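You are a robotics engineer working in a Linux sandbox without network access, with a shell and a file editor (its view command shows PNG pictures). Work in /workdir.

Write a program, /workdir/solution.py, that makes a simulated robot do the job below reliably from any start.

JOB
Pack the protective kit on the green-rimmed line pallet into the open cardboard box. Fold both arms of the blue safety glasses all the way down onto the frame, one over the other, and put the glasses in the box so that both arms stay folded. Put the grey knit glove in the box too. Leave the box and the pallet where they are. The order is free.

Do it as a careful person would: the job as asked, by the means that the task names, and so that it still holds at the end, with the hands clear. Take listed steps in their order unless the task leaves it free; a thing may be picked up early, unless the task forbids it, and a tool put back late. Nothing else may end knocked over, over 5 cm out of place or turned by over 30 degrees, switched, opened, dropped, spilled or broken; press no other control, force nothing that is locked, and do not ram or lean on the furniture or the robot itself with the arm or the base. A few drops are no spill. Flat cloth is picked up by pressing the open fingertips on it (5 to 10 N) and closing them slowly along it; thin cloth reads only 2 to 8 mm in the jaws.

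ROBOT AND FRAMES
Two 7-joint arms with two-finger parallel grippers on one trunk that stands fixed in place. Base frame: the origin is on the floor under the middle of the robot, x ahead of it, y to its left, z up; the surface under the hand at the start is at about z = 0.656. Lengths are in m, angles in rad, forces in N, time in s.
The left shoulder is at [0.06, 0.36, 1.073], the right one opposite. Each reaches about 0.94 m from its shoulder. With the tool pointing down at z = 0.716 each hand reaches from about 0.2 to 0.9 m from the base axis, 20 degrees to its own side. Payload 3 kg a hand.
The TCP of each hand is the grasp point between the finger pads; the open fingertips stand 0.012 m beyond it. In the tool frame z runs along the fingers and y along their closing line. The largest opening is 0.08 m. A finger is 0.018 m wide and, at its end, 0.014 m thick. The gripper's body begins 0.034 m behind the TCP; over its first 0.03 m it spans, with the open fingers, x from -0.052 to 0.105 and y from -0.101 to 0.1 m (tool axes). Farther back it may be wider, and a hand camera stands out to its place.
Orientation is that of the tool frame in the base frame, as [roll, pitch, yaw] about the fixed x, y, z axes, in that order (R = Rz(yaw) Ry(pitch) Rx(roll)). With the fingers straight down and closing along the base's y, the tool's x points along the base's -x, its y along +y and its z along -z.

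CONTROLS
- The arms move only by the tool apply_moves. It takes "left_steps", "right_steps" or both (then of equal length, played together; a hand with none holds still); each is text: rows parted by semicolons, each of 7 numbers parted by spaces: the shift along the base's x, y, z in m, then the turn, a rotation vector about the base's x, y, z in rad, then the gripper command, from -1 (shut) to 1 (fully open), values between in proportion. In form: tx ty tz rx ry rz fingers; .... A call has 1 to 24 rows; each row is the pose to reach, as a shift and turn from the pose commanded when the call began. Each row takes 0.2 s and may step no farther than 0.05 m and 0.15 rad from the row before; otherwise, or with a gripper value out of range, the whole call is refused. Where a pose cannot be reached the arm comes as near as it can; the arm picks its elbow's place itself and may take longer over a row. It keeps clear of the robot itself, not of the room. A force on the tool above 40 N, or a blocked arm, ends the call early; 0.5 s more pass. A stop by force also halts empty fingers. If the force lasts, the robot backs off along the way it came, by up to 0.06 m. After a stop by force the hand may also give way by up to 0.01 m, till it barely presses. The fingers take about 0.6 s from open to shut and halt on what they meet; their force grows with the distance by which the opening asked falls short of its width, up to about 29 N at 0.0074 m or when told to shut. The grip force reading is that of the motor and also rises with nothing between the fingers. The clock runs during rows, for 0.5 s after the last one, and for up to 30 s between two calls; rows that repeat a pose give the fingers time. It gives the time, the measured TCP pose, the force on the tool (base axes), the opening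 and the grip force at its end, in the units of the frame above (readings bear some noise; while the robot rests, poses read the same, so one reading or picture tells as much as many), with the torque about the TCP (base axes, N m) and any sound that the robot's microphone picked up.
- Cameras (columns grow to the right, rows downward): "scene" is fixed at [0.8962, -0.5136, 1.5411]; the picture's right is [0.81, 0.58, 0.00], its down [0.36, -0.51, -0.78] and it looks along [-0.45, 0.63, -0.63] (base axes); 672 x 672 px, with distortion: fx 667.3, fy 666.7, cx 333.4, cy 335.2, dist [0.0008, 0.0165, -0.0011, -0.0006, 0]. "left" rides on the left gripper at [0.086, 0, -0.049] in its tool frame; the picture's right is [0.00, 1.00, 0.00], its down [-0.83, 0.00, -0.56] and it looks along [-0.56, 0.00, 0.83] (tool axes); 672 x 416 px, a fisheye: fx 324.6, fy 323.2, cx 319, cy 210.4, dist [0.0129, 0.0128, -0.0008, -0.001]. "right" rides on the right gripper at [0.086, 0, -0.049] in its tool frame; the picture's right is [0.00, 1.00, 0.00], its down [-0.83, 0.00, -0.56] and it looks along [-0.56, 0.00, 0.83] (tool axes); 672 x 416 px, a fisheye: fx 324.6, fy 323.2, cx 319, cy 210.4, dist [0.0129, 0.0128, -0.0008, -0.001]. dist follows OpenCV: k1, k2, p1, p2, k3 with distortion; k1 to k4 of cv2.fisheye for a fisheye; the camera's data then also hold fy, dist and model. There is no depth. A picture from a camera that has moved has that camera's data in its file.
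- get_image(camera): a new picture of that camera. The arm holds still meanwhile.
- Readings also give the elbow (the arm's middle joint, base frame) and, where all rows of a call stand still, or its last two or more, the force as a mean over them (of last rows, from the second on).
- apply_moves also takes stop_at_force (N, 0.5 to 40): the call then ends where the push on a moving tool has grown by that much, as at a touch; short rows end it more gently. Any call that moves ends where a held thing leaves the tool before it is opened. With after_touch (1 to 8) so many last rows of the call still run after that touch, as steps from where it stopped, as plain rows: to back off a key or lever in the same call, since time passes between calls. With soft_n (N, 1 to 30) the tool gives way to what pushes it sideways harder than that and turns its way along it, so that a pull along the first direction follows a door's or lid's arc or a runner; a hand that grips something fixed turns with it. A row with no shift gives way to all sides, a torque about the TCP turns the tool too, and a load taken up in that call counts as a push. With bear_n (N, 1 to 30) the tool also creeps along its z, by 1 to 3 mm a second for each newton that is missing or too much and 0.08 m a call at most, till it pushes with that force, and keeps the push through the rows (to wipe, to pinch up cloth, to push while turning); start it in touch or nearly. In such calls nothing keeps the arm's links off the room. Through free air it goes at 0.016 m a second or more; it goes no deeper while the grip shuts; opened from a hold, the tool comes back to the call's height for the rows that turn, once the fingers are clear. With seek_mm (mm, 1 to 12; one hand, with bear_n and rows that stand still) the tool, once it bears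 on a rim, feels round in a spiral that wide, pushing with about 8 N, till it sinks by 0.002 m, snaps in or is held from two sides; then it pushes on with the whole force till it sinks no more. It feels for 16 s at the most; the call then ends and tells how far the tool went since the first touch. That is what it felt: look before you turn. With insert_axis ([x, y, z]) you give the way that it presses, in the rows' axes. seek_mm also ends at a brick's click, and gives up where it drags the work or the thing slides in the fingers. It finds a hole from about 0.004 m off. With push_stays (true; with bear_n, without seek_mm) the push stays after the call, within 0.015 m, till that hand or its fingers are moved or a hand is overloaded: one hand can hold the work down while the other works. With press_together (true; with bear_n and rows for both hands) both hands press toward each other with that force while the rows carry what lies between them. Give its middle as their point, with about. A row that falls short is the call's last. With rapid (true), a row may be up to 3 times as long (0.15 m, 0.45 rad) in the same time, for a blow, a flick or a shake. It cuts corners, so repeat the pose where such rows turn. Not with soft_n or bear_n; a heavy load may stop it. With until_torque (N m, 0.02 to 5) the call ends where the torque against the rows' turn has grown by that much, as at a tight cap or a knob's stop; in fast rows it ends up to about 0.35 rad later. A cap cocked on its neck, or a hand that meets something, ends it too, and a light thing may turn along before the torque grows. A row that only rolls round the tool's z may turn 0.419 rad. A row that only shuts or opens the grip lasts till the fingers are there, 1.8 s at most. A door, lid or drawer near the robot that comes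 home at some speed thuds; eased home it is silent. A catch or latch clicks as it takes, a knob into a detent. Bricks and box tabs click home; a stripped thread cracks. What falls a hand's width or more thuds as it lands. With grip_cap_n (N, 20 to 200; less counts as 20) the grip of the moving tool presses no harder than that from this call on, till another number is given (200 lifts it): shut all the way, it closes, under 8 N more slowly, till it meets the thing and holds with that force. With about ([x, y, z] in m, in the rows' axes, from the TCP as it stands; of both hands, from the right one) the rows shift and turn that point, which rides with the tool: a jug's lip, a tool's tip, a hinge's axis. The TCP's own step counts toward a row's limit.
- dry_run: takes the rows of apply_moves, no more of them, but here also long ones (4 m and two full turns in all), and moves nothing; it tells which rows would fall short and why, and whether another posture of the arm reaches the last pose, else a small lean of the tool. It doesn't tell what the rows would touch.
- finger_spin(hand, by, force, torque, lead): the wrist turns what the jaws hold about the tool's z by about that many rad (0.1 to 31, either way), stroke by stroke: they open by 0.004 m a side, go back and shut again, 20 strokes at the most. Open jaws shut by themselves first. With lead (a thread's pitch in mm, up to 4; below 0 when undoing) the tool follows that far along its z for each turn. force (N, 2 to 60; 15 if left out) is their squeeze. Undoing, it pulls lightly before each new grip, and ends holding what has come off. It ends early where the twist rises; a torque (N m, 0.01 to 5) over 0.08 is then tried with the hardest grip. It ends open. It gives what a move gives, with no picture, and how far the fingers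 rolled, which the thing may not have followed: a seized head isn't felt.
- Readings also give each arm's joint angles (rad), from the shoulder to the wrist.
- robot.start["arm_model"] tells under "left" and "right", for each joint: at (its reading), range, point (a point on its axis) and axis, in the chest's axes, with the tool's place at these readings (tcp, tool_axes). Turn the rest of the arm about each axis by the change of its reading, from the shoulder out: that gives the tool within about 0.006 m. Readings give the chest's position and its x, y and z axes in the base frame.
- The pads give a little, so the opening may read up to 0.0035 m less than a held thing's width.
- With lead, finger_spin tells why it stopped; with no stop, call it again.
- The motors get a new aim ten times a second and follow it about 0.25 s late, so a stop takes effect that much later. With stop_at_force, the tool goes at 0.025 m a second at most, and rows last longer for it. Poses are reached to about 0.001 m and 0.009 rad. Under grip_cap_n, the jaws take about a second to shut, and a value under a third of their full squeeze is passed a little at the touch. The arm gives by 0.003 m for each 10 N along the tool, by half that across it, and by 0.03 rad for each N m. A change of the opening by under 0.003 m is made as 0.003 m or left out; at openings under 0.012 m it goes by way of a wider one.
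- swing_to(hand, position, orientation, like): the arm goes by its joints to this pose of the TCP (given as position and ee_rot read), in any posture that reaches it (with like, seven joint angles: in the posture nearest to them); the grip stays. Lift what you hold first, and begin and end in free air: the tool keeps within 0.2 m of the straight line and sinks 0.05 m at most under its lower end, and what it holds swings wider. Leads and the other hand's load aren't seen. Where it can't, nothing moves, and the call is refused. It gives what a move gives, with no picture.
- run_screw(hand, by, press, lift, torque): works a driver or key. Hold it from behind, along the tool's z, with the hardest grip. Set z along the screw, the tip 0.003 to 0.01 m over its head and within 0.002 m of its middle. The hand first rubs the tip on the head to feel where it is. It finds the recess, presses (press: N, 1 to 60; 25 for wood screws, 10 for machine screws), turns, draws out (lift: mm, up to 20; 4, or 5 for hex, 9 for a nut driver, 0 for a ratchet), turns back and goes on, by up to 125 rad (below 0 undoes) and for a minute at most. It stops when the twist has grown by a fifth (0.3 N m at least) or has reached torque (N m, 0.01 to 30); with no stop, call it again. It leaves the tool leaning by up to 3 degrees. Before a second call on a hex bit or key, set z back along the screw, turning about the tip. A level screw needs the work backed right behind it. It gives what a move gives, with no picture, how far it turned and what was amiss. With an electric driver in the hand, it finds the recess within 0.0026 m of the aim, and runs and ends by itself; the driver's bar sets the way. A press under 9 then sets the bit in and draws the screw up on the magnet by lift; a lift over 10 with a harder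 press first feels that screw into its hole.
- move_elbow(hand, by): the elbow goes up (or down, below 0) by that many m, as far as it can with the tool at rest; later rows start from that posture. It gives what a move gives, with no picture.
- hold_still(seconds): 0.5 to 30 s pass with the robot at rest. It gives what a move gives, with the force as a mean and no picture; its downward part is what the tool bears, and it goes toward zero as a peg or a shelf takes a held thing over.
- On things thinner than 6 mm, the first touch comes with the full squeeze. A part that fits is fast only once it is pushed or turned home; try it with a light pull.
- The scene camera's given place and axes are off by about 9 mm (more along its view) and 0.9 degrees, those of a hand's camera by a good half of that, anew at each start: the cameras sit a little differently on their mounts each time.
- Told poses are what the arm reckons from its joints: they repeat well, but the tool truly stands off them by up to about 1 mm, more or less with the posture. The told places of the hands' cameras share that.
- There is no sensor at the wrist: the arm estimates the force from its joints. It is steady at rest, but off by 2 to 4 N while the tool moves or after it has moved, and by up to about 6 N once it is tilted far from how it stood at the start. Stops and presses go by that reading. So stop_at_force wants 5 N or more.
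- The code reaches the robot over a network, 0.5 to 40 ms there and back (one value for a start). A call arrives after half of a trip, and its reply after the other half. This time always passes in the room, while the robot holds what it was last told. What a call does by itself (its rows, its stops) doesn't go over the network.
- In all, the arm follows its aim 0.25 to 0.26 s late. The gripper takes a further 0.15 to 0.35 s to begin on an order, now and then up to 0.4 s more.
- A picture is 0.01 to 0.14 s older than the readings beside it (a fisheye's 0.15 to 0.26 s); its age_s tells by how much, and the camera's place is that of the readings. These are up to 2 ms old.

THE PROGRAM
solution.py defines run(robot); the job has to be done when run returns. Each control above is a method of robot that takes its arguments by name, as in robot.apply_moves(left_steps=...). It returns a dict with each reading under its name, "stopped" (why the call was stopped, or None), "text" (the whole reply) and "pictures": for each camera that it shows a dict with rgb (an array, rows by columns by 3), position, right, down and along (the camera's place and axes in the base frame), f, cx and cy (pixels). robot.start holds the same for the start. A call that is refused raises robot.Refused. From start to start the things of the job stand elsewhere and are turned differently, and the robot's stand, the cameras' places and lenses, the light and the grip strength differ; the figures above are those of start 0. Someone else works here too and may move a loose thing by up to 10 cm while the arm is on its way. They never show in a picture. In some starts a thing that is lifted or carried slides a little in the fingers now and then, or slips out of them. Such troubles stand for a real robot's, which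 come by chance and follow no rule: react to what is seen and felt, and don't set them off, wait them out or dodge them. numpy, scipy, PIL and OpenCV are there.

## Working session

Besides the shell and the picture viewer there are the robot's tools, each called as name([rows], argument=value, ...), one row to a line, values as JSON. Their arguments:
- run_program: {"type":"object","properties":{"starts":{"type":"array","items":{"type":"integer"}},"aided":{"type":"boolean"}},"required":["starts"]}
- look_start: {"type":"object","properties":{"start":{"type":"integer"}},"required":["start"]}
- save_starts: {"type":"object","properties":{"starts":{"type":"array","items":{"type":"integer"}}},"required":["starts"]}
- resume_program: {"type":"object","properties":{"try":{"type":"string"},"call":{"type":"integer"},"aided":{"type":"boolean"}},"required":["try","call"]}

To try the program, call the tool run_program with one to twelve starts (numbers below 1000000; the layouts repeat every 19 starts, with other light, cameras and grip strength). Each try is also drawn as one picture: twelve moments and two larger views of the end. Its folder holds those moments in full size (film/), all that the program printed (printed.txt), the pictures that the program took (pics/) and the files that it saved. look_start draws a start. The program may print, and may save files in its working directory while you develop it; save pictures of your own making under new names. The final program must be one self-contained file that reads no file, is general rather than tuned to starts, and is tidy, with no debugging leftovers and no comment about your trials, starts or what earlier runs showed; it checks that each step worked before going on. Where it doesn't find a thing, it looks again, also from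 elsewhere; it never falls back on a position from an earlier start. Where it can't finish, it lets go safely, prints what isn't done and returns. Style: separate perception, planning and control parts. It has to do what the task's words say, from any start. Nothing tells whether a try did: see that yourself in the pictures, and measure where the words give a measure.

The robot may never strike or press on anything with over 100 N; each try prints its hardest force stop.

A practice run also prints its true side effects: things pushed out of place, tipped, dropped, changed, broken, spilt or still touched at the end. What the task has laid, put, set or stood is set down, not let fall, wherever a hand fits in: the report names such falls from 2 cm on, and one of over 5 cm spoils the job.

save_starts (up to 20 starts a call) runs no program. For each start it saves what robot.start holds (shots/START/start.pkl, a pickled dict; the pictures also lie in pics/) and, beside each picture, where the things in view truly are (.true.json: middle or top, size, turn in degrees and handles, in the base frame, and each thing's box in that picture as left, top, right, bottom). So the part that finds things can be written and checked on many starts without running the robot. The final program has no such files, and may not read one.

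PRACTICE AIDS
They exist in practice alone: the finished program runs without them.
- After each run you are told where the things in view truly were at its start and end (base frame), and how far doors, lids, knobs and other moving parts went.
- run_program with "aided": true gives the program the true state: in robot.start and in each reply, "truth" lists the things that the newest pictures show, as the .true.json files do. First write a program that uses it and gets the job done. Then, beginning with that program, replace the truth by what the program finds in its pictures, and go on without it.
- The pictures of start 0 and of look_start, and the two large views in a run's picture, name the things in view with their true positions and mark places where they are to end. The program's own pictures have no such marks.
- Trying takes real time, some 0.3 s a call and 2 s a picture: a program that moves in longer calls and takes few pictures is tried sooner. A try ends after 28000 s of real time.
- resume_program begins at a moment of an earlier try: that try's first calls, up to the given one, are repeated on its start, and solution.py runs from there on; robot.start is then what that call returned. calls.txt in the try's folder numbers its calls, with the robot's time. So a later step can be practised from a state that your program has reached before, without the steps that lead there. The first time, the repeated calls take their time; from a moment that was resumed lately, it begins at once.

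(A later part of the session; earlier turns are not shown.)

run_program(starts=[153,154,155,156,157,158,159,160,161,162])

```text
start 153: the program ran to its end; ended at 302 s after 173 calls; force stops 0; side effects: none; picture: runs/040_start153/film.png
truly, at the start (base frame, m): glasses left arm middle [0.467, -0.288, 0.82], turned to 0.0 degrees (shut 0.0, open 88.0); glasses right arm middle [0.534, -0.161, 0.82], turned to 0.0 degrees (shut 0.0, open 88.0); safety glasses middle [0.513, -0.232, 0.74], turned 59.0 degrees; open carton top [0.647, 0.195, 0.726], turned -85.0 degrees; knit glove middle [0.688, -0.153, 0.733]; open cardboard box middle [0.644, 0.193, 0.84], turned -85.0 degrees
truly, at the end (base frame, m): glasses left arm middle [0.618, 0.092, 0.769], turned to 88.0 degrees (shut 0.0, open 88.0); glasses right arm middle [0.634, 0.113, 0.769], turned to 88.0 degrees (shut 0.0, open 88.0); safety glasses middle [0.634, 0.089, 0.746], turned 33.0 degrees; open carton top [0.647, 0.195, 0.726], turned -85.0 degrees; knit glove middle [0.61, 0.256, 0.739]; open cardboard box middle [0.644, 0.193, 0.84], turned -85.0 degrees
truly, parts that move: glasses left arm turns from 0 (shut) to 88 (open) degrees: 0 at the start, 0 to 88 on the way, 88 at the end; glasses right arm turns from 0 (shut) to 88 (open) degrees: 0 at the start, 0 to 88 on the way, 88 at the end; first pallet turntable turns from 0 (shut) to 360 (open) degrees: 0 at the start, 0 to 0 on the way, 0 at the end; conveyor roller turns from 0 (shut) to 360 (open) degrees: 0 at the start, 0 to 0 on the way, 0 at the end; conveyor roller turns from 0 (shut) to 360 (open) degrees: 0 at the start, 0 to 0 on the way, 0 at the end; conveyor roller turns from 0 (shut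) to 360 (open) degrees: 0 at the start, 0 to 0 on the way, 0 at the end; conveyor roller turns from 0 (shut) to 360 (open) degrees: 0 at the start, 0 to 0 on the way, 0 at the end; conveyor roller turns from 0 (shut) to 360 (open) degrees: 0 at the start, 0 to 0 on the way, 0 at the end
The glasses are folded and packed, and so is the glove.

start 154: the program ran to its end; ended at 226 s after 128 calls; force stops 0; side effects: none; picture: runs/040_start154/film.png
truly, at the start (base frame, m): glasses left arm middle [0.556, -0.048, 0.82], turned to 0.0 degrees (shut 0.0, open 88.0); glasses right arm middle [0.428, -0.115, 0.82], turned to 0.0 degrees (shut 0.0, open 88.0); safety glasses middle [0.486, -0.068, 0.74], turned -156.0 degrees; open carton top [0.511, 0.193, 0.726], turned 8.0 degrees; knit glove middle [0.738, -0.153, 0.733]; open cardboard box middle [0.513, 0.191, 0.84], turned 8.0 degrees
truly, at the end (base frame, m): glasses left arm middle [0.617, 0.15, 0.769], turned to 88.0 degrees (shut 0.0, open 88.0); glasses right arm middle [0.596, 0.165, 0.769], turned to 88.0 degrees (shut 0.0, open 88.0); safety glasses middle [0.619, 0.167, 0.746], turned 126.0 degrees; open carton top [0.511, 0.193, 0.726], turned 8.0 degrees; knit glove middle [0.441, 0.206, 0.739]; open cardboard box middle [0.513, 0.191, 0.84], turned 8.0 degrees
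truly, parts that move: glasses left arm turns from 0 (shut) to 88 (open) degrees: 0 at the start, 0 to 88 on the way, 88 at the end; glasses right arm turns from 0 (shut) to 88 (open) degrees: 0 at the start, 0 to 88 on the way, 88 at the end; first pallet turntable turns from 0 (shut) to 360 (open) degrees: 0 at the start, 0 to 0 on the way, -0 at the end; conveyor roller turns from 0 (shut) to 360 (open) degrees: 0 at the start, 0 to 0.1 on the way, 0.1 at the end; conveyor roller turns from 0 (shut) to 360 (open) degrees: 0 at the start, 0 to 0.1 on the way, 0.1 at the end; conveyor roller turns from 0 (shut) to 360 (open) degrees: 0 at the start, 0 to 0.1 on the way, 0.1 at the end; conveyor roller turns from 0 (shut) to 360 (open) degrees: 0 at the start, 0 to 0 on the way, 0 at the end; conveyor roller turns from 0 (shut) to 360 (open) degrees: 0 at the start, 0 to 0.1 on the way, 0.1 at the end
The glasses are folded and packed, and so is the glove.

start 155: the program ran to its end; ended at 332 s after 183 calls; force stops 0; side effects: none; picture: runs/040_start155/film.png
truly, at the start (base frame, m): glasses left arm middle [0.467, -0.077, 0.82], turned to 0.0 degrees (shut 0.0, open 88.0); glasses right arm middle [0.608, -0.105, 0.82], turned to 0.0 degrees (shut 0.0, open 88.0); safety glasses middle [0.534, -0.105, 0.74], turned -14.0 degrees; open carton top [0.798, 0.142, 0.726], turned -176.0 degrees; knit glove middle [0.738, -0.203, 0.733]; open cardboard box middle [0.796, 0.145, 0.84], turned -176.0 degrees
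truly, at the end (base frame, m): glasses left arm middle [0.73, 0.077, 0.769], turned to 88.0 degrees (shut 0.0, open 88.0); glasses right arm middle [0.715, 0.056, 0.769], turned to 88.0 degrees (shut 0.0, open 88.0); safety glasses middle [0.713, 0.079, 0.746], turned -143.0 degrees; open carton top [0.798, 0.142, 0.726], turned -176.0 degrees; knit glove middle [0.854, 0.118, 0.739]; open cardboard box middle [0.796, 0.145, 0.84], turned -176.0 degrees
truly, parts that move: glasses left arm turns from 0 (shut) to 88 (open) degrees: 0 at the start, 0 to 88 on the way, 88 at the end; glasses right arm turns from 0 (shut) to 88 (open) degrees: 0 at the start, 0 to 88 on the way, 88 at the end; first pallet turntable turns from 0 (shut) to 360 (open) degrees: 0 at the start, 0 to 0 on the way, -0 at the end; conveyor roller turns from 0 (shut) to 360 (open) degrees: 0 at the start, 0 to 0 on the way, 0 at the end; conveyor roller turns from 0 (shut) to 360 (open) degrees: 0 at the start, 0 to 0 on the way, 0 at the end; conveyor roller turns from 0 (shut) to 360 (open) degrees: 0 at the start, 0 to 0 on the way, 0 at the end; conveyor roller turns from 0 (shut) to 360 (open) degrees: 0 at the start, 0 to 0 on the way, 0 at the end; conveyor roller turns from 0 (shut) to 360 (open) degrees: 0 at the start, 0 to 0 on the way, 0 at the end
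The glasses are folded and packed, and so is the glove.

start 156: the program ran to its end; ended at 249 s after 131 calls; force stops 0; side effects: none; picture: runs/040_start156/film.png
truly, at the start (base frame, m): glasses left arm middle [0.364, -0.162, 0.82], turned to 0.0 degrees (shut 0.0, open 88.0); glasses right arm middle [0.482, -0.08, 0.82], turned to 0.0 degrees (shut 0.0, open 88.0); safety glasses middle [0.431, -0.134, 0.74], turned 31.0 degrees; open carton top [0.51, 0.152, 0.726], turned -170.0 degrees; knit glove middle [0.688, -0.153, 0.733]; open cardboard box middle [0.507, 0.154, 0.84], turned -170.0 degrees
truly, at the end (base frame, m): glasses left arm middle [0.589, 0.179, 0.769], turned to 88.0 degrees (shut 0.0, open 88.0); glasses right arm middle [0.611, 0.166, 0.769], turned to 88.0 degrees (shut 0.0, open 88.0); safety glasses middle [0.588, 0.162, 0.746], turned -48.0 degrees; open carton top [0.51, 0.152, 0.726], turned -170.0 degrees; knit glove middle [0.447, 0.113, 0.739]; open cardboard box middle [0.508, 0.154, 0.84], turned -170.0 degrees
truly, parts that move: glasses left arm turns from 0 (shut) to 88 (open) degrees: 0 at the start, 0 to 88 on the way, 88 at the end; glasses right arm turns from 0 (shut) to 88 (open) degrees: 0 at the start, 0 to 88 on the way, 88 at the end; first pallet turntable turns from 0 (shut) to 360 (open) degrees: 0 at the start, 0 to 0 on the way, -0 at the end; conveyor roller turns from 0 (shut) to 360 (open) degrees: 0 at the start, 0 to 0 on the way, -0 at the end; conveyor roller turns from 0 (shut) to 360 (open) degrees: 0 at the start, 0 to 0 on the way, 0 at the end; conveyor roller turns from 0 (shut) to 360 (open) degrees: 0 at the start, 0 to 0 on the way, -0 at the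 end; conveyor roller turns from 0 (shut) to 360 (open) degrees: 0 at the start, 0 to 0 on the way, 0 at the end; second core drill carriage lock turns from 0 (shut) to 180 (open) degrees: 0 at the start, 0 to 0 on the way, 0 at the end
The glasses are folded and packed, and so is the glove.

start 157: the program ran to its end; ended at 242 s after 154 calls; force stops 0; side effects: old glove is still touched; picture: runs/040_start157/film.png
truly, at the start (base frame, m): glasses left arm middle [0.622, -0.096, 0.82], turned to 0.0 degrees (shut 0.0, open 88.0); glasses right arm middle [0.485, -0.139, 0.82], turned to 0.0 degrees (shut 0.0, open 88.0); safety glasses middle [0.55, -0.103, 0.74], turned -166.0 degrees; open carton top [0.59, 0.152, 0.726], turned 168.0 degrees; knit glove middle [0.738, -0.153, 0.733]; open cardboard box middle [0.589, 0.155, 0.84], turned 168.0 degrees
truly, at the end (base frame, m): glasses left arm middle [0.509, 0.122, 0.769], turned to 88.0 degrees (shut 0.0, open 88.0); glasses right arm middle [0.52, 0.145, 0.769], turned to 88.0 degrees (shut 0.0, open 88.0); safety glasses middle [0.526, 0.123, 0.746], turned 47.0 degrees; open carton top [0.59, 0.152, 0.726], turned 168.0 degrees; knit glove middle [0.373, -0.431, 1.16]; open cardboard box middle [0.589, 0.155, 0.84], turned 168.0 degrees
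truly, parts that move: glasses left arm turns from 0 (shut) to 88 (open) degrees: 0 at the start, 0 to 88 on the way, 88 at the end; glasses right arm turns from 0 (shut) to 88 (open) degrees: 0 at the start, 0 to 88 on the way, 88 at the end; first pallet turntable turns from 0 (shut) to 360 (open) degrees: 0 at the start, -0.1 to 0 on the way, -0.1 at the end; conveyor roller turns from 0 (shut) to 360 (open) degrees: 0 at the start, 0 to 0 on the way, 0 at the end; conveyor roller turns from 0 (shut) to 360 (open) degrees: 0 at the start, 0 to 0.2 on the way, 0.2 at the end; conveyor roller turns from 0 (shut) to 360 (open) degrees: 0 at the start, 0 to 0.2 on the way, 0.2 at the end; conveyor roller turns from 0 (shut) to 360 (open) degrees: 0 at the start, 0 to 0.2 on the way, 0.2 at the end; conveyor roller turns from 0 (shut) to 360 (open) degrees: 0 at the start, 0 to 0 on the way, 0 at the end
Not done: the glove is not seen in the box.

start 158: the program ran to its end; ended at 290 s after 162 calls; force stops 0; side effects: none; picture: runs/040_start158/film.png
truly, at the start (base frame, m): glasses left arm middle [0.63, -0.212, 0.82], turned to 0.0 degrees (shut 0.0, open 88.0); glasses right arm middle [0.489, -0.183, 0.82], turned to 0.0 degrees (shut 0.0, open 88.0); safety glasses middle [0.563, -0.183, 0.74], turned 166.0 degrees; open carton top [0.761, 0.136, 0.726], turned -179.0 degrees; knit glove middle [0.738, -0.153, 0.733]; open cardboard box middle [0.759, 0.139, 0.84], turned -179.0 degrees
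truly, at the end (base frame, m): glasses left arm middle [0.664, 0.112, 0.769], turned to 88.0 degrees (shut 0.0, open 88.0); glasses right arm middle [0.681, 0.131, 0.769], turned to 88.0 degrees (shut 0.0, open 88.0); safety glasses middle [0.68, 0.108, 0.746], turned 29.0 degrees; open carton top [0.761, 0.136, 0.726], turned -179.0 degrees; knit glove middle [0.823, 0.106, 0.739]; open cardboard box middle [0.759, 0.139, 0.84], turned -179.0 degrees
truly, parts that move: glasses left arm turns from 0 (shut) to 88 (open) degrees: 0 at the start, 0 to 88 on the way, 88 at the end; glasses right arm turns from 0 (shut) to 88 (open) degrees: 0 at the start, 0 to 88 on the way, 88 at the end; first pallet turntable turns from 0 (shut) to 360 (open) degrees: 0 at the start, 0 to 0 on the way, 0 at the end; conveyor roller turns from 0 (shut) to 360 (open) degrees: 0 at the start, 0 to 0.1 on the way, 0.1 at the end; conveyor roller turns from 0 (shut) to 360 (open) degrees: 0 at the start, 0 to 0.1 on the way, 0.1 at the end; conveyor roller turns from 0 (shut) to 360 (open) degrees: 0 at the start, 0 to 0.1 on the way, 0.1 at the end; conveyor roller turns from 0 (shut) to 360 (open) degrees: 0 at the start, 0 to 0 on the way, 0 at the end; conveyor roller turns from 0 (shut) to 360 (open) degrees: 0 at the start, 0 to 0 on the way, 0 at the end
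The glasses are folded and packed, and so is the glove.

start 159: the program ran to its end; ended at 249 s after 133 calls; force stops 0; side effects: none; picture: runs/040_start159/film.png
truly, at the start (base frame, m): glasses left arm middle [0.382, -0.173, 0.82], turned to 0.0 degrees (shut 0.0, open 88.0); glasses right arm middle [0.278, -0.073, 0.82], turned to 0.0 degrees (shut 0.0, open 88.0); safety glasses middle [0.341, -0.113, 0.74], turned 133.0 degrees; open carton top [0.592, 0.152, 0.726], turned -90.0 degrees; knit glove middle [0.688, -0.203, 0.733]; open cardboard box middle [0.589, 0.15, 0.84], turned -90.0 degrees
truly, at the end (base frame, m): glasses left arm middle [0.578, 0.24, 0.769], turned to 88.0 degrees (shut 0.0, open 88.0); glasses right arm middle [0.553, 0.245, 0.769], turned to 88.0 degrees (shut 0.0, open 88.0); safety glasses middle [0.573, 0.256, 0.746], turned 150.0 degrees; open carton top [0.592, 0.154, 0.726], turned -90.0 degrees; knit glove middle [0.614, 0.113, 0.739]; open cardboard box middle [0.589, 0.152, 0.84], turned -90.0 degrees
truly, parts that move: glasses left arm turns from 0 (shut) to 88 (open) degrees: 0 at the start, 0 to 88 on the way, 88 at the end; glasses right arm turns from 0 (shut) to 88 (open) degrees: 0 at the start, 0 to 88 on the way, 88 at the end; second core drill carriage lock turns from 0 (shut) to 180 (open) degrees: 0 at the start, 0 to 0 on the way, 0 at the end; first pallet turntable turns from 0 (shut) to 360 (open) degrees: 0 at the start, 0 to 0.2 on the way, 0.2 at the end; conveyor roller turns from 0 (shut) to 360 (open) degrees: 0 at the start, 0 to 7.5 on the way, 4.3 at the end; conveyor roller turns from 0 (shut) to 360 (open) degrees: 0 at the start, 0 to 7.5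 on the way, 4.3 at the end; conveyor roller turns from 0 (shut) to 360 (open) degrees: 0 at the start, 0 to 7.5 on the way, 4.3 at the end; conveyor roller turns from 0 (shut) to 360 (open) degrees: 0 at the start, 0 to 0 on the way, 0 at the end
The glasses are folded and packed, and so is the glove.

start 160: the program ran to its end; ended at 223 s after 128 calls; force stops 0; side effects: none; picture: runs/040_start160/film.png
truly, at the start (base frame, m): glasses left arm middle [0.601, -0.248, 0.82], turned to 0.0 degrees (shut 0.0, open 88.0); glasses right arm middle [0.458, -0.23, 0.82], turned to 0.0 degrees (shut 0.0, open 88.0); safety glasses middle [0.532, -0.224, 0.74], turned 170.0 degrees; open carton top [0.544, 0.172, 0.726], turned -2.0 degrees; knit glove middle [0.738, -0.203, 0.733]; open cardboard box middle [0.546, 0.169, 0.84], turned -2.0 degrees
truly, at the end (base frame, m): glasses left arm middle [0.476, 0.165, 0.769], turned to 88.0 degrees (shut 0.0, open 88.0); glasses right arm middle [0.45, 0.158, 0.769], turned to 88.0 degrees (shut 0.0, open 88.0); safety glasses middle [0.463, 0.177, 0.746], turned 178.0 degrees; open carton top [0.544, 0.172, 0.726], turned -2.0 degrees; knit glove middle [0.633, 0.157, 0.739]; open cardboard box middle [0.546, 0.169, 0.84], turned -2.0 degrees
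truly, parts that move: glasses left arm turns from 0 (shut) to 88 (open) degrees: 0 at the start, 0 to 88 on the way, 88 at the end; glasses right arm turns from 0 (shut) to 88 (open) degrees: 0 at the start, 0 to 88 on the way, 88 at the end; first pallet turntable turns from 0 (shut) to 360 (open) degrees: 0 at the start, 0 to 0 on the way, -0 at the end; conveyor roller turns from 0 (shut) to 360 (open) degrees: 0 at the start, 0 to 0 on the way, 0 at the end; conveyor roller turns from 0 (shut) to 360 (open) degrees: 0 at the start, 0 to 0 on the way, -0 at the end; conveyor roller turns from 0 (shut) to 360 (open) degrees: 0 at the start, 0 to 0 on the way, -0 at the end; conveyor roller turns from 0 (shut) to 360 (open) degrees: 0 at the start, 0 to 0 on the way, -0 at the end; conveyor roller turns from 0 (shut) to 360 (open) degrees: 0 at the start, 0 to 0 on the way, 0 at the end
The glasses are folded and packed, and so is the glove.

start 161: the program ran to its end; ended at 246 s after 141 calls; force stops 0; side effects: none; picture: runs/040_start161/film.png
truly, at the start (base frame, m): glasses left arm middle [0.571, -0.2, 0.82], turned to 0.0 degrees (shut 0.0, open 88.0); glasses right arm middle [0.451, -0.28, 0.82], turned to 0.0 degrees (shut 0.0, open 88.0); safety glasses middle [0.503, -0.227, 0.74], turned -150.0 degrees; open carton top [0.448, 0.129, 0.726], turned 3.0 degrees; knit glove middle [0.688, -0.153, 0.733]; open cardboard box middle [0.45, 0.126, 0.84], turned 3.0 degrees
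truly, at the end (base frame, m): glasses left arm middle [0.536, 0.147, 0.769], turned to 88.0 degrees (shut 0.0, open 88.0); glasses right arm middle [0.539, 0.173, 0.769], turned to 88.0 degrees (shut 0.0, open 88.0); safety glasses middle [0.551, 0.154, 0.746], turned 65.0 degrees; open carton top [0.448, 0.129, 0.726], turned 3.0 degrees; knit glove middle [0.43, 0.154, 0.739]; open cardboard box middle [0.45, 0.126, 0.84], turned 3.0 degrees
truly, parts that move: glasses left arm turns from 0 (shut) to 88 (open) degrees: 0 at the start, 0 to 88 on the way, 88 at the end; glasses right arm turns from 0 (shut) to 88 (open) degrees: 0 at the start, 0 to 88 on the way, 88 at the end; conveyor roller turns from 0 (shut) to 360 (open) degrees: 0 at the start, 0 to 0.2 on the way, 0.2 at the end; first pallet turntable turns from 0 (shut) to 360 (open) degrees: 0 at the start, 0 to 0 on the way, -0 at the end; conveyor roller turns from 0 (shut) to 360 (open) degrees: 0 at the start, 0 to 0.2 on the way, 0.2 at the end; conveyor roller turns from 0 (shut) to 360 (open) degrees: 0 at the start, 0 to 0.2 on the way, 0.2 at the end; conveyor roller turns from 0 (shut) to 360 (open) degrees: 0 at the start, 0 to 0 on the way, 0 at the end; second core drill carriage lock turns from 0 (shut) to 180 (open) degrees: 0 at the start, 0 to 0 on the way, 0 at the end
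The glasses are folded and packed, and so is the glove.

start 162: the program ran to its end; ended at 221 s after 126 calls; force stops 0; side effects: none; picture: runs/040_start162/film.png
truly, at the start (base frame, m): glasses left arm middle [0.52, -0.118, 0.82], turned to 0.0 degrees (shut 0.0, open 88.0); glasses right arm middle [0.517, -0.262, 0.82], turned to 0.0 degrees (shut 0.0, open 88.0); safety glasses middle [0.504, -0.189, 0.74], turned -94.0 degrees; open carton top [0.648, 0.109, 0.726], turned -7.0 degrees; knit glove middle [0.688, -0.203, 0.733]; open cardboard box middle [0.65, 0.106, 0.84], turned -7.0 degrees
truly, at the end (base frame, m): glasses left arm middle [0.551, 0.098, 0.769], turned to 88.0 degrees (shut 0.0, open 88.0); glasses right arm middle [0.572, 0.115, 0.769], turned to 88.0 degrees (shut 0.0, open 88.0); safety glasses middle [0.567, 0.092, 0.746], turned 22.0 degrees; open carton top [0.648, 0.109, 0.726], turned -7.0 degrees; knit glove middle [0.706, 0.069, 0.739]; open cardboard box middle [0.65, 0.106, 0.84], turned -7.0 degrees; second core drill carriage lock middle [0.554, 0.808, 1.094], turned to 0.0 degrees (shut 0.0, open 180.0)
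truly, parts that move: glasses left arm turns from 0 (shut) to 88 (open) degrees: 0 at the start, 0 to 88 on the way, 88 at the end; glasses right arm turns from 0 (shut) to 88 (open) degrees: 0 at the start, 0 to 88 on the way, 88 at the end; second core drill carriage lock turns from 0 (shut) to 180 (open) degrees: 0 at the start, 0 to 0 on the way, 0 at the end; first pallet turntable turns from 0 (shut) to 360 (open) degrees: 0 at the start, 0 to 0 on the way, -0 at the end; conveyor roller turns from 0 (shut) to 360 (open) degrees: 0 at the start, 0 to 0.1 on the way, 0 at the end; conveyor roller turns from 0 (shut) to 360 (open) degrees: 0 at the start, 0 to 0.1 on the way, 0 at the end; conveyor roller turns from 0 (shut) to 360 (open) degrees: 0 at the start, 0 to 0.1 on the way, 0 at the end; conveyor roller turns from 0 (shut) to 360 (open) degrees: 0 at the start, 0 to 0.1 on the way, 0 at the end
The glasses are folded and packed, and so is the glove.
```

View /workdir/runs/040_start157/film.png

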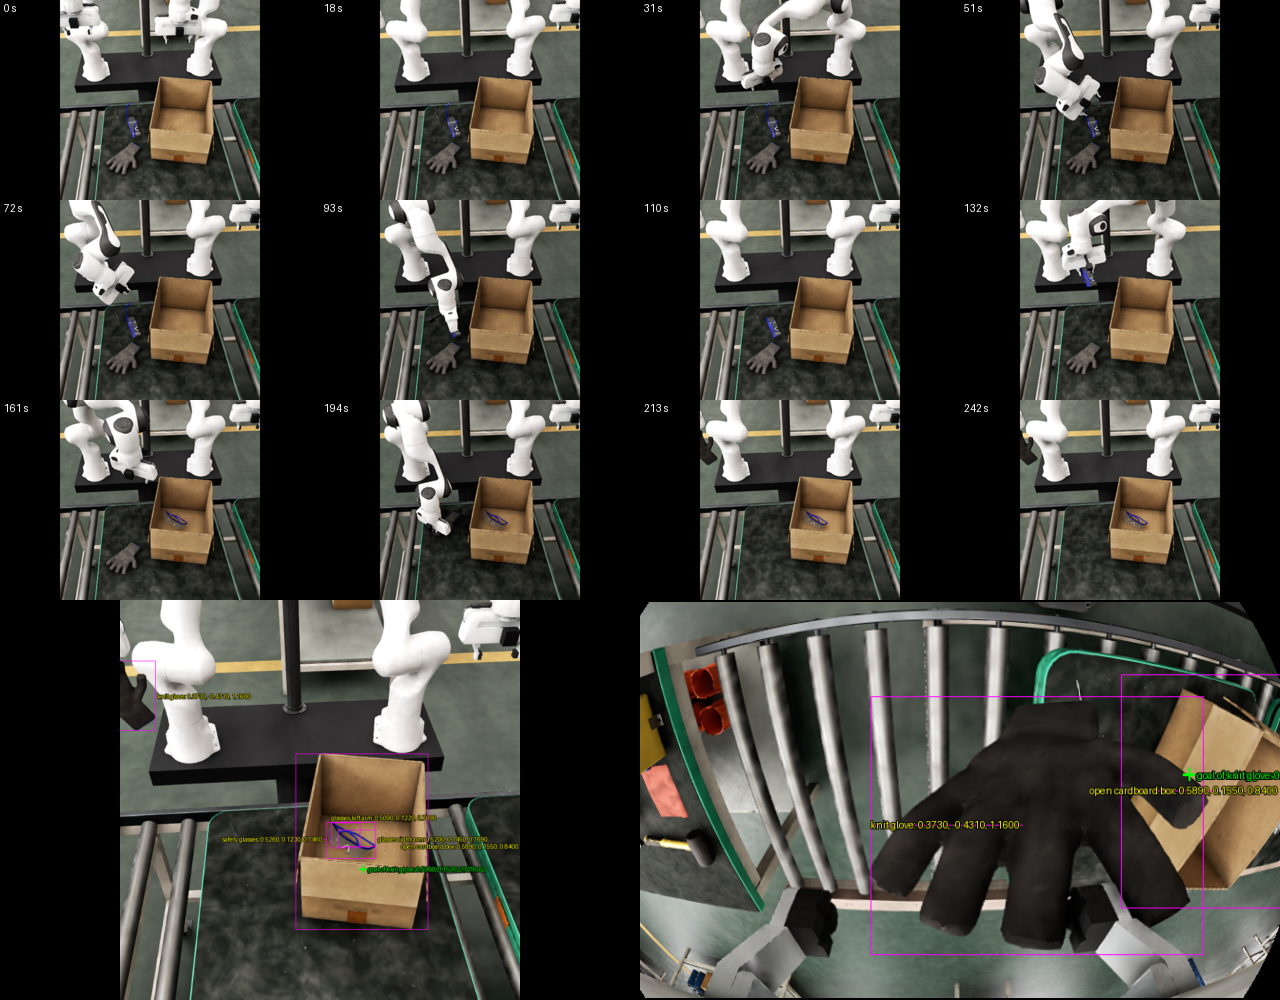

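```bash
cd /workdir && ls runs/040_start157 runs/040_start157/pics runs/040_start157/film; tail -60 runs/040_start157/calls.txt | cut -c1-220; cat runs/040_start157/printed.txt; ls dev
```

```text
runs/040_start157:
calls.txt
film
film.png
pics
printed.txt
solution.py

runs/040_start157/film:
00_0s.png
01_18s.png
02_31s.png
03_51s.png
04_72s.png
05_93s.png
06_110s.png
07_132s.png
08_161s.png
09_194s.png
10_213s.png
11_242s.png

runs/040_start157/pics:
000_left.json
000_left.png
000_right.json
000_right.png
000_scene.json
000_scene.png
006_right.json
006_right.png
011_right.json
011_right.png
015_right.json
015_right.png
022_left.json
022_left.png
026_left.json
026_left.png
031_left.json
031_left.png
036_left.json
036_left.png
042_right.json
042_right.png
047_right.json
047_right.png
051_right.json
051_right.png
063_right.json
063_right.png
068_right.json
068_right.png
072_right.json
072_right.png
084_right.json
084_right.png
091_left.json
091_left.png
094_left.json
094_left.png
104_left.json
104_left.png
115_left.json
115_left.png
121_right.json
121_right.png
125_right.json
125_right.png
130_right.json
130_right.png
133_right.json
133_right.png
149_right.json
149_right.png
153_right.json
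153_right.png
156_scene.json
156_scene.png
159_right.json
159_right.png
162_right.json
162_right.png
165_right.json
165_right.png
170_left.json
170_left.png
173_left.json
173_left.png
176_left.json
176_left.png
181_left.json
181_left.png
95 158.7 s swing_to
96 161.2 s swing_to
97 161.9 s apply_moves
98 162.9 s hold_still
99 162.9 s get_image
100 166.2 s swing_to
101 166.9 s apply_moves
102 167.9 s hold_still
103 167.9 s get_image
104 172.4 s swing_to
105 173.1 s apply_moves
106 174.1 s hold_still
107 174.1 s get_image
108 177.7 s apply_moves
109 178.7 s hold_still
110 178.7 s get_image
111 181.7 s apply_moves
112 183.6 s apply_moves
113 189.1 s apply_moves
114 189.8 s apply_moves
115 193.7 s apply_moves
116 195.9 s apply_moves
117 197.4 s apply_moves
118 199.1 s apply_moves
119 202.2 s apply_moves
120 203.7 s swing_to
121 204.4 s apply_moves
122 205.4 s hold_still
123 205.4 s get_image
124 207.8 s swing_to
125 208.5 s apply_moves
126 209.5 s hold_still
127 209.5 s get_image
128 212.2 s swing_to
129 213.2 s hold_still
130 213.2 s get_image
131 215.2 s swing_to
132 216.2 s hold_still
133 216.2 s get_image
134 218.4 s swing_to
135 219.4 s hold_still
136 219.4 s get_image
137 221.5 s swing_to
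138 222.5 s hold_still
139 222.5 s get_image
140 225.5 s swing_to
141 227.5 s swing_to
142 228.5 s hold_still
143 228.5 s get_image
144 230.5 s swing_to
145 231.5 s hold_still
146 231.5 s get_image
147 233.6 s swing_to
148 234.6 s hold_still
149 234.6 s get_image
150 237.2 s swing_to
151 237.9 s apply_moves
152 238.9 s hold_still
153 238.9 s get_image
154 242.1 s swing_to
Not done: the glove is not seen in the box.
base0.py
build.sh
common.py
ed.py
feas.py
fit0.py
fit1.py
fit2.py
fit3.py
iktest.py
kin0.py
lib.py
mk_grip.sh
mk_hold.sh
mont.py
ov0.py
p1_geometry.py
p1b_things.py
p2a_view.py
p2b_find.py
p3a_arm.py
p3b_plans.py
p4_control.py
p5_job.py
t_cal.py
t_col.py
t_far.py
t_far2.py
t_far3.py
t_far4.py
t_fit.py
t_grips.py
t_lay.py
t_mask.py
t_plan.py
t_rim.py
t_rim2.py
t_rim3.py
t_rob.py
t_slips.py
t_start.py
t_sum.py
t_tilt.py
t_tips.py
t_x.py
t_y.py
tr.sh
x_drop.py
x_exp.py
x_grip.py
x_hold.py
x_inbox.py
x_log.py
x_tip.py
x_trace.py
```

```bash
cd /workdir && cat dev/mont.py | head -30; ls runs/040_start157/pics | grep png | tr '\n' ' '; cat dev/p5_job.py
```

```text
import sys,cv2,numpy as np
def mont(ims,out,cols=2,scale=1.0,labels=None):
    h=max(i.shape[0] for i in ims); w=max(i.shape[1] for i in ims)
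    o=[]
    for k,i in enumerate(ims):
        c=np.zeros((h,w,3),np.uint8); c[:i.shape[0],:i.shape[1]]=i
        c=cv2.resize(c,None,fx=scale,fy=scale,interpolation=cv2.INTER_AREA if scale<1 else cv2.INTER_CUBIC)
        cv2.putText(c,str(labels[k] if labels else k),(4,16),0,0.55,(0,255,255),1); o.append(c)
    while len(o)%cols: o.append(o[0]*0)
    cv2.imwrite(out,np.vstack([np.hstack(o[i:i+cols]) for i in range(0,len(o),cols)]))
if __name__=='__main__':
    fs=sys.argv[4:]
    mont([cv2.imread(f) for f in fs],sys.argv[1],int(sys.argv[2]),float(sys.argv[3]),[f.split('/')[-1][:-4] for f in fs])
000_left.png 000_right.png 000_scene.png 006_right.png 011_right.png 015_right.png 022_left.png 026_left.png 031_left.png 036_left.png 042_right.png 047_right.png 051_right.png 063_right.png 068_right.png 072_right.png 084_right.png 091_left.png 094_left.png 104_left.png 115_left.png 121_right.png 125_right.png 130_right.png 133_right.png 149_right.png 153_right.png 156_scene.png 159_right.png 162_right.png 165_right.png 170_left.png 173_left.png 176_left.png 181_left.png 

# ======================================================================================
# The job: keep track of the things, and choose the next step from what is seen
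# ======================================================================================

PALLET_HEIGHT = 0.72        # first guess; the fit of the glasses measures it
GOOD_MATCH = 0.75
SURE_MATCH = 0.88
MOST_STEPS = 14
MOST_PRESSES = 2


class Moved(Setback):
    """A picture taken on the way shows a thing away from where it was."""


def surroundings(place, size):
    """The corners of a cube that rests on a place."""
    return place + size * (np.array(list(product((-0.5, 0.5), repeat=3))) + Z / 2)


def points_of(thing):
    return NO_POINTS if thing is None else thing.points()


class Scout:
    """Moves the hand cameras to find the things, and holds what is known about them.

    `box`, `glasses` and `glove` are None while they have not been found.
    """

    def __init__(self, rig, planner, pilot):
        self.rig, self.planner, self.pilot = rig, planner, pilot
        self.table = PALLET_HEIGHT
        self.glasses = self.glove = None
        self.calibrated = set()
        self.wary = True                        # whether the things are checked on the way to them
        self.views = list(rig.first_views)      # the latest pictures, oldest first

    @property
    def box(self):
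        return self.planner.box

    def survey(self, alarmed):
        """Find all three things afresh. If an alarm proves false, the next approach goes unchecked."""
        before = self.places()
        if self.box is None and not self.spot_box():
            return
        uncalibrated = [] if self.calibrated else HANDS
        for hand in uncalibrated:
            self.find_glasses(hand)
        for _ in range(3):
            if self.measure_box() or not self.spot_box():
                break
        if not uncalibrated:
            self.track_glasses(self.glasses)
        self.track_glove(self.glove)
        after = self.places()
        self.wary = not (alarmed and len(before) == len(after) and np.allclose(before, after, atol=0.006))

    def places(self):
        """A few points on each known thing, by which a move of any of them shows."""
        things = [thing for thing in (self.glasses, self.glove) if thing is not None]
        return np.vstack([thing.world([0 * X, 0.07 * X]) for thing in things] + [self.box.origin if self.box else NO_POINTS])

    def view(self, name):
        self.views = self.views[-3:] + [self.rig.view(name)]
        return self.views[-1]

    def look(self, hand, points, yaws, lean=0.0, distance=0.34):
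        """A list with one view of the points, or an empty one if the hand can't get there."""
        path = self.planner.look(hand, points, yaws, lean, distance)
        if path is None:
            return []
        self.pilot.fly(path)
        self.rig.jaws(hand, FULL_OPENING)
        return [self.view(hand)]

    def wider_search(self):
        """Groups of views from ever more places: the latest ones, then new ones all over the work."""
        yield self.views[::-1]
        for hand in HANDS:
            self.pilot.park(hand)
        yield [self.view("scene")]
        for lookout in self.planner.lookouts():
            self.pilot.fly(lookout)
            yield [self.view(lookout.hand)]

    def hand_for(self, place):
        """The hand that is to look at a place: the one at work, if it is not too far away."""
        hand = self.pilot.busy_hand
        if hand is None or np.linalg.norm((place - self.planner.arms[hand].shoulder)[:2]) > HOVER_REACH:
            return self.planner.nearer_hand(place)
        return hand

    def support_at(self, place):
        return self.box.floor if self.box.contains(place) else self.table

    # ---- the box ----

    def spot_box(self):
        """Place the box roughly, from whatever views show it. Returns whether one did."""
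        for views in self.wider_search():
            near = spot_colour(views, cardboard_mask, self.table + 0.6 * BOX_HEIGHT, 0.25)
            box = None if near is None else fit_box(views, near, self.table, 0.008)
            if box is not None:
                self.planner.box = box
                return True
        return False

    def measure_box(self):
        """Fit the box in a view from above it. Returns whether it fitted."""
        rim = self.box.corners(BOX_RIM + 0.02, BOX_HEIGHT + 0.001)
        views = self.look(self.hand_for(self.box.origin), rim, self.box.yaw + np.array([-1, 1]) * np.pi / 2, 0.3, 0.38)
        box = fit_box(views, self.box.origin, self.table, 0.004)
        if box is None or box_match(views[0], box) < 0.7:
            return False
        self.planner.box = box
        return True

    def check_box(self, hand):
        if box_has_moved(self.view(hand), self.box) and self.wary:
            raise Moved("the box is not where it was")

    # ---- the glasses ----

    def examine_glasses(self, hand, near):
        """Fit the glasses in views from three sides, or None. This also calibrates the hand's camera, once."""
        camera = self.rig.cameras[hand]
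        toward, views = azimuth(near - self.planner.arms[hand].shoulder), []
        for side, lean in ((-1.3, 0.3), (0.0, 0.0), (1.3, 0.15)):
            place = np.array([*near[:2], self.support_at(near)])
            views += self.look(hand, surroundings(place, 0.13), [toward + side], lean)
            near = spot_colour(views, frame_mask, place[2] + 0.04, 0.09)
            if near is None:
                return None
        glasses, mounts, match = search_glasses(views, near, self.support_at(near), self.box,
                                                () if hand in self.calibrated else (camera,))
        if match < GOOD_MATCH:
            return None
        if not self.calibrated and not self.box.contains(glasses.middle):
            self.table = glasses.lowest
        camera.mount = mounts.get(camera, camera.mount)
        self.calibrated.add(hand)
        self.planner.edge = find_edge(views, self.table)
        return glasses

    def find_glasses(self, hand=None):
        for views in self.wider_search():
            near = spot_colour(views, frame_mask, self.table + 0.04, 0.09)
            self.glasses = None if near is None else self.examine_glasses(hand or self.hand_for(near), near)
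            if self.glasses is not None:
                return

    def track_glasses(self, expected):
        """Look at the glasses from the side, where they are expected; search if they are not so."""
        if expected is not None:
            sides = expected.yaw + np.array([-1, 1]) * np.pi / 2
            views = self.look(self.hand_for(expected.middle), expected.points(), sides)
            self.glasses, _ = fit_glasses(views, expected, self.support_at(expected.middle))
            if worst_match(views, self.glasses, self.box) > SURE_MATCH and self.glasses.open_arms == expected.open_arms:
                self.planner.edge = find_edge(views, self.table)
                return
        self.find_glasses()

    def check_glasses(self, hand):
        self.check_box(hand)
        if glasses_have_moved(self.views[-1], self.glasses, self.box) and self.wary:
            raise Moved("the glasses are not where they were")

    # ---- the glove ----

    def examine_glove(self, expected):
        """The glove as a view from above the place of `expected` shows it, or None."""
        hand = self.hand_for(expected.base)
        views = self.look(hand, expected.points(), expected.yaw + np.array([-0.7, 0.0, 0.7]), 0.3)
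        return find_glove(views[0], self.table, self.box, expected) if views else None

    def track_glove(self, expected):
        """Look at the glove where it is expected; search if it is not there."""
        self.glove = None if expected is None else self.examine_glove(expected)
        for views in self.wider_search() if self.glove is None else ():
            glimpse = next(filter(None, (find_glove(view, self.table, self.box) for view in views)), None)
            self.glove = None if glimpse is None else self.examine_glove(glimpse)
            if self.glove is not None:
                return

    def check_glove(self, hand):
        self.check_box(hand)
        if glove_has_moved(self.views[-1], self.glove, self.box) and self.wary:
            raise Moved("the glove is not where it was")

    # ---- the pallet ----

    def bare_top(self, place):
        """A map of the free pallet around a place, from two views."""
        hand = self.planner.nearer_hand(place - Y * 0.2)
        toward, views = azimuth(place - self.planner.arms[hand].shoulder), []
        for side in (-0.8, 0.8):
            views += self.look(hand, surroundings(place, 0.1), [toward + side], 0.3, 0.45)
        return BareTop(views, place, self.table, self.box)


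class Packer:
    """Does the job step by step, looking again after each step."""

    def __init__(self, robot):
        self.rig, self.planner = Rig(robot), Planner(robot.start)
        self.pilot = Pilot(self.rig, self.planner)
        self.scout = Scout(self.rig, self.planner, self.pilot)
        self.presses_due = [MOST_PRESSES] * 2       # for each arm; none once it is felt and seen on its stop
        self.glove_shifted = False

    def packed(self, thing):
        return thing is not None and self.planner.box.contains(thing.points()).mean() > 0.9

    def fold_glasses(self):
        """Fold an arm that is open or not known to be on its stop. Returns whether one was."""
        scout, glasses = self.scout, self.scout.glasses
        due = [arm for arm in (LEFT_ARM, RIGHT_ARM) if arm in glasses.open_arms or self.presses_due[arm] > 0]
        plan = self.planner.next_fold(glasses, due, points_of(scout.glove), self.pilot.busy_hand)
        if plan is None:
            return False
        arm, path = plan
        felt = self.pilot.fold(path, scout.check_glasses)
        scout.track_glasses(glasses.with_folded(arm))
        seen = scout.glasses is not None and scout.glasses.folds[arm] > FOLD_STOP - FOLD_TOLERANCE / 2
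        self.presses_due[arm] = 0 if felt and seen else self.presses_due[arm] - 1
        return True

    def move_glasses(self, motion, move, *checks):
        """Carry or shift the glasses. If that goes wrong, their arms have to be pressed again."""
        try:
            motion(move, self.scout.check_glasses, *checks)
        except Moved:
            raise
        except Setback:
            self.presses_due = [MOST_PRESSES] * 2
            raise
        self.scout.track_glasses(move.result)

    def pack_glasses(self):
        """Lay the folded glasses in the box, leaving room for the glove. Returns whether there was a way to."""
        scout = self.scout
        next_hold = None if scout.glove is None or self.packed(scout.glove) else wrist_hold(scout.glove)
        move = self.planner.pack(frame_holds(scout.glasses), points_of(scout.glove), next_hold)
        if move is None:
            return False
        self.move_glasses(self.pilot.carry, move, scout.check_box)
        return True

    def shift_glasses(self):
        """Move the glasses to a place on the pallet with room to work. Returns whether there was a way to."""
        scout, glasses, others = self.scout, self.scout.glasses, points_of(self.scout.glove)
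        holds = [arm_hold(glasses, arm) for arm in glasses.raised_arms] + frame_holds(glasses)
        move = self.planner.make_room(holds, frame_holds(glasses)[0], scout.bare_top(glasses.base), others,
                                      lambda moved: self.planner.glasses_workable(moved, others))
        if move is None:
            return False
        self.move_glasses(self.pilot.shift, move)
        return True

    def glasses_step(self):
        """Do the next thing that the glasses need. Returns whether anything was done."""
        glasses = self.scout.glasses
        if glasses is None or not frame_holds(glasses):
            return False
        if self.packed(glasses):
            return self.fold_glasses() if glasses.lens_down else bool(glasses.open_arms) and self.pack_glasses()
        if not self.planner.glasses_workable(glasses, points_of(self.scout.glove)) and self.shift_glasses():
            return True
        return (glasses.lens_down and self.fold_glasses()) or (not glasses.raised_arms and self.pack_glasses())

    def shift_glove(self):
        """Move the glove to a place on the pallet from which it can be packed. Returns whether there was a way to."""
        scout, glove, others = self.scout, self.scout.glove, points_of(self.scout.glasses)
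        holds = [wrist_hold(glove), finger_hold(glove)]
        move = self.planner.make_room(holds, holds[0], scout.bare_top(glove.hem), others,
                                      lambda moved: self.planner.pack([wrist_hold(moved)], others) is not None)
        if move is None:
            return False
        self.pilot.shift(move, scout.check_glove)
        self.glove_shifted = True
        scout.track_glove(move.result)
        scout.measure_box()                         # the pallet rolls easily
        return True

    def glove_step(self):
        """Pack the glove, or first move it to where that goes well. Returns whether anything was done."""
        scout, glove = self.scout, self.scout.glove
        if glove is None or self.packed(glove):
            return False
        move = self.planner.pack([wrist_hold(glove)], points_of(scout.glasses))
        if (move is None or (move.put.score < CROWDED_SCORE and not self.glove_shifted)) and self.shift_glove():
            return True
        if move is None:
            return False
        self.pilot.carry(move, scout.check_glove, scout.check_box)
        scout.track_glove(move.result)
        scout.track_glasses(scout.glasses)
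        return True

    def work(self):
        """Take steps until none is left. After a setback all things are looked for afresh."""
        setback = Setback("nothing is known yet")
        for _ in range(MOST_STEPS):
            try:
                if setback is not None:
                    self.scout.survey(isinstance(setback, Moved))
                setback = None
                if self.scout.box is None or not (self.glasses_step() or self.glove_step()):
                    return
                self.scout.wary = True
            except Setback as trouble:
                print(f"Looking again: {trouble}.")
                setback = trouble
                if isinstance(trouble, Blocked):
                    self.planner.keep_further_off()

    def left_undone(self):
        glasses = self.scout.glasses
        checks = {"the glasses are not seen to be folded": glasses is not None and not glasses.open_arms,
                  "the glasses are not seen in the box": self.packed(glasses),
                  "the glove is not seen in the box": self.packed(self.scout.glove)}
        return [words for words, done in checks.items() if not done]


def run(robot):
    packer = Packer(robot)
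    packer.work()
    packer.pilot.withdraw()
    undone = packer.left_undone()
    print(f"Not done: {'; '.join(undone)}." if undone else "The glasses are folded and packed, and so is the glove.")
```

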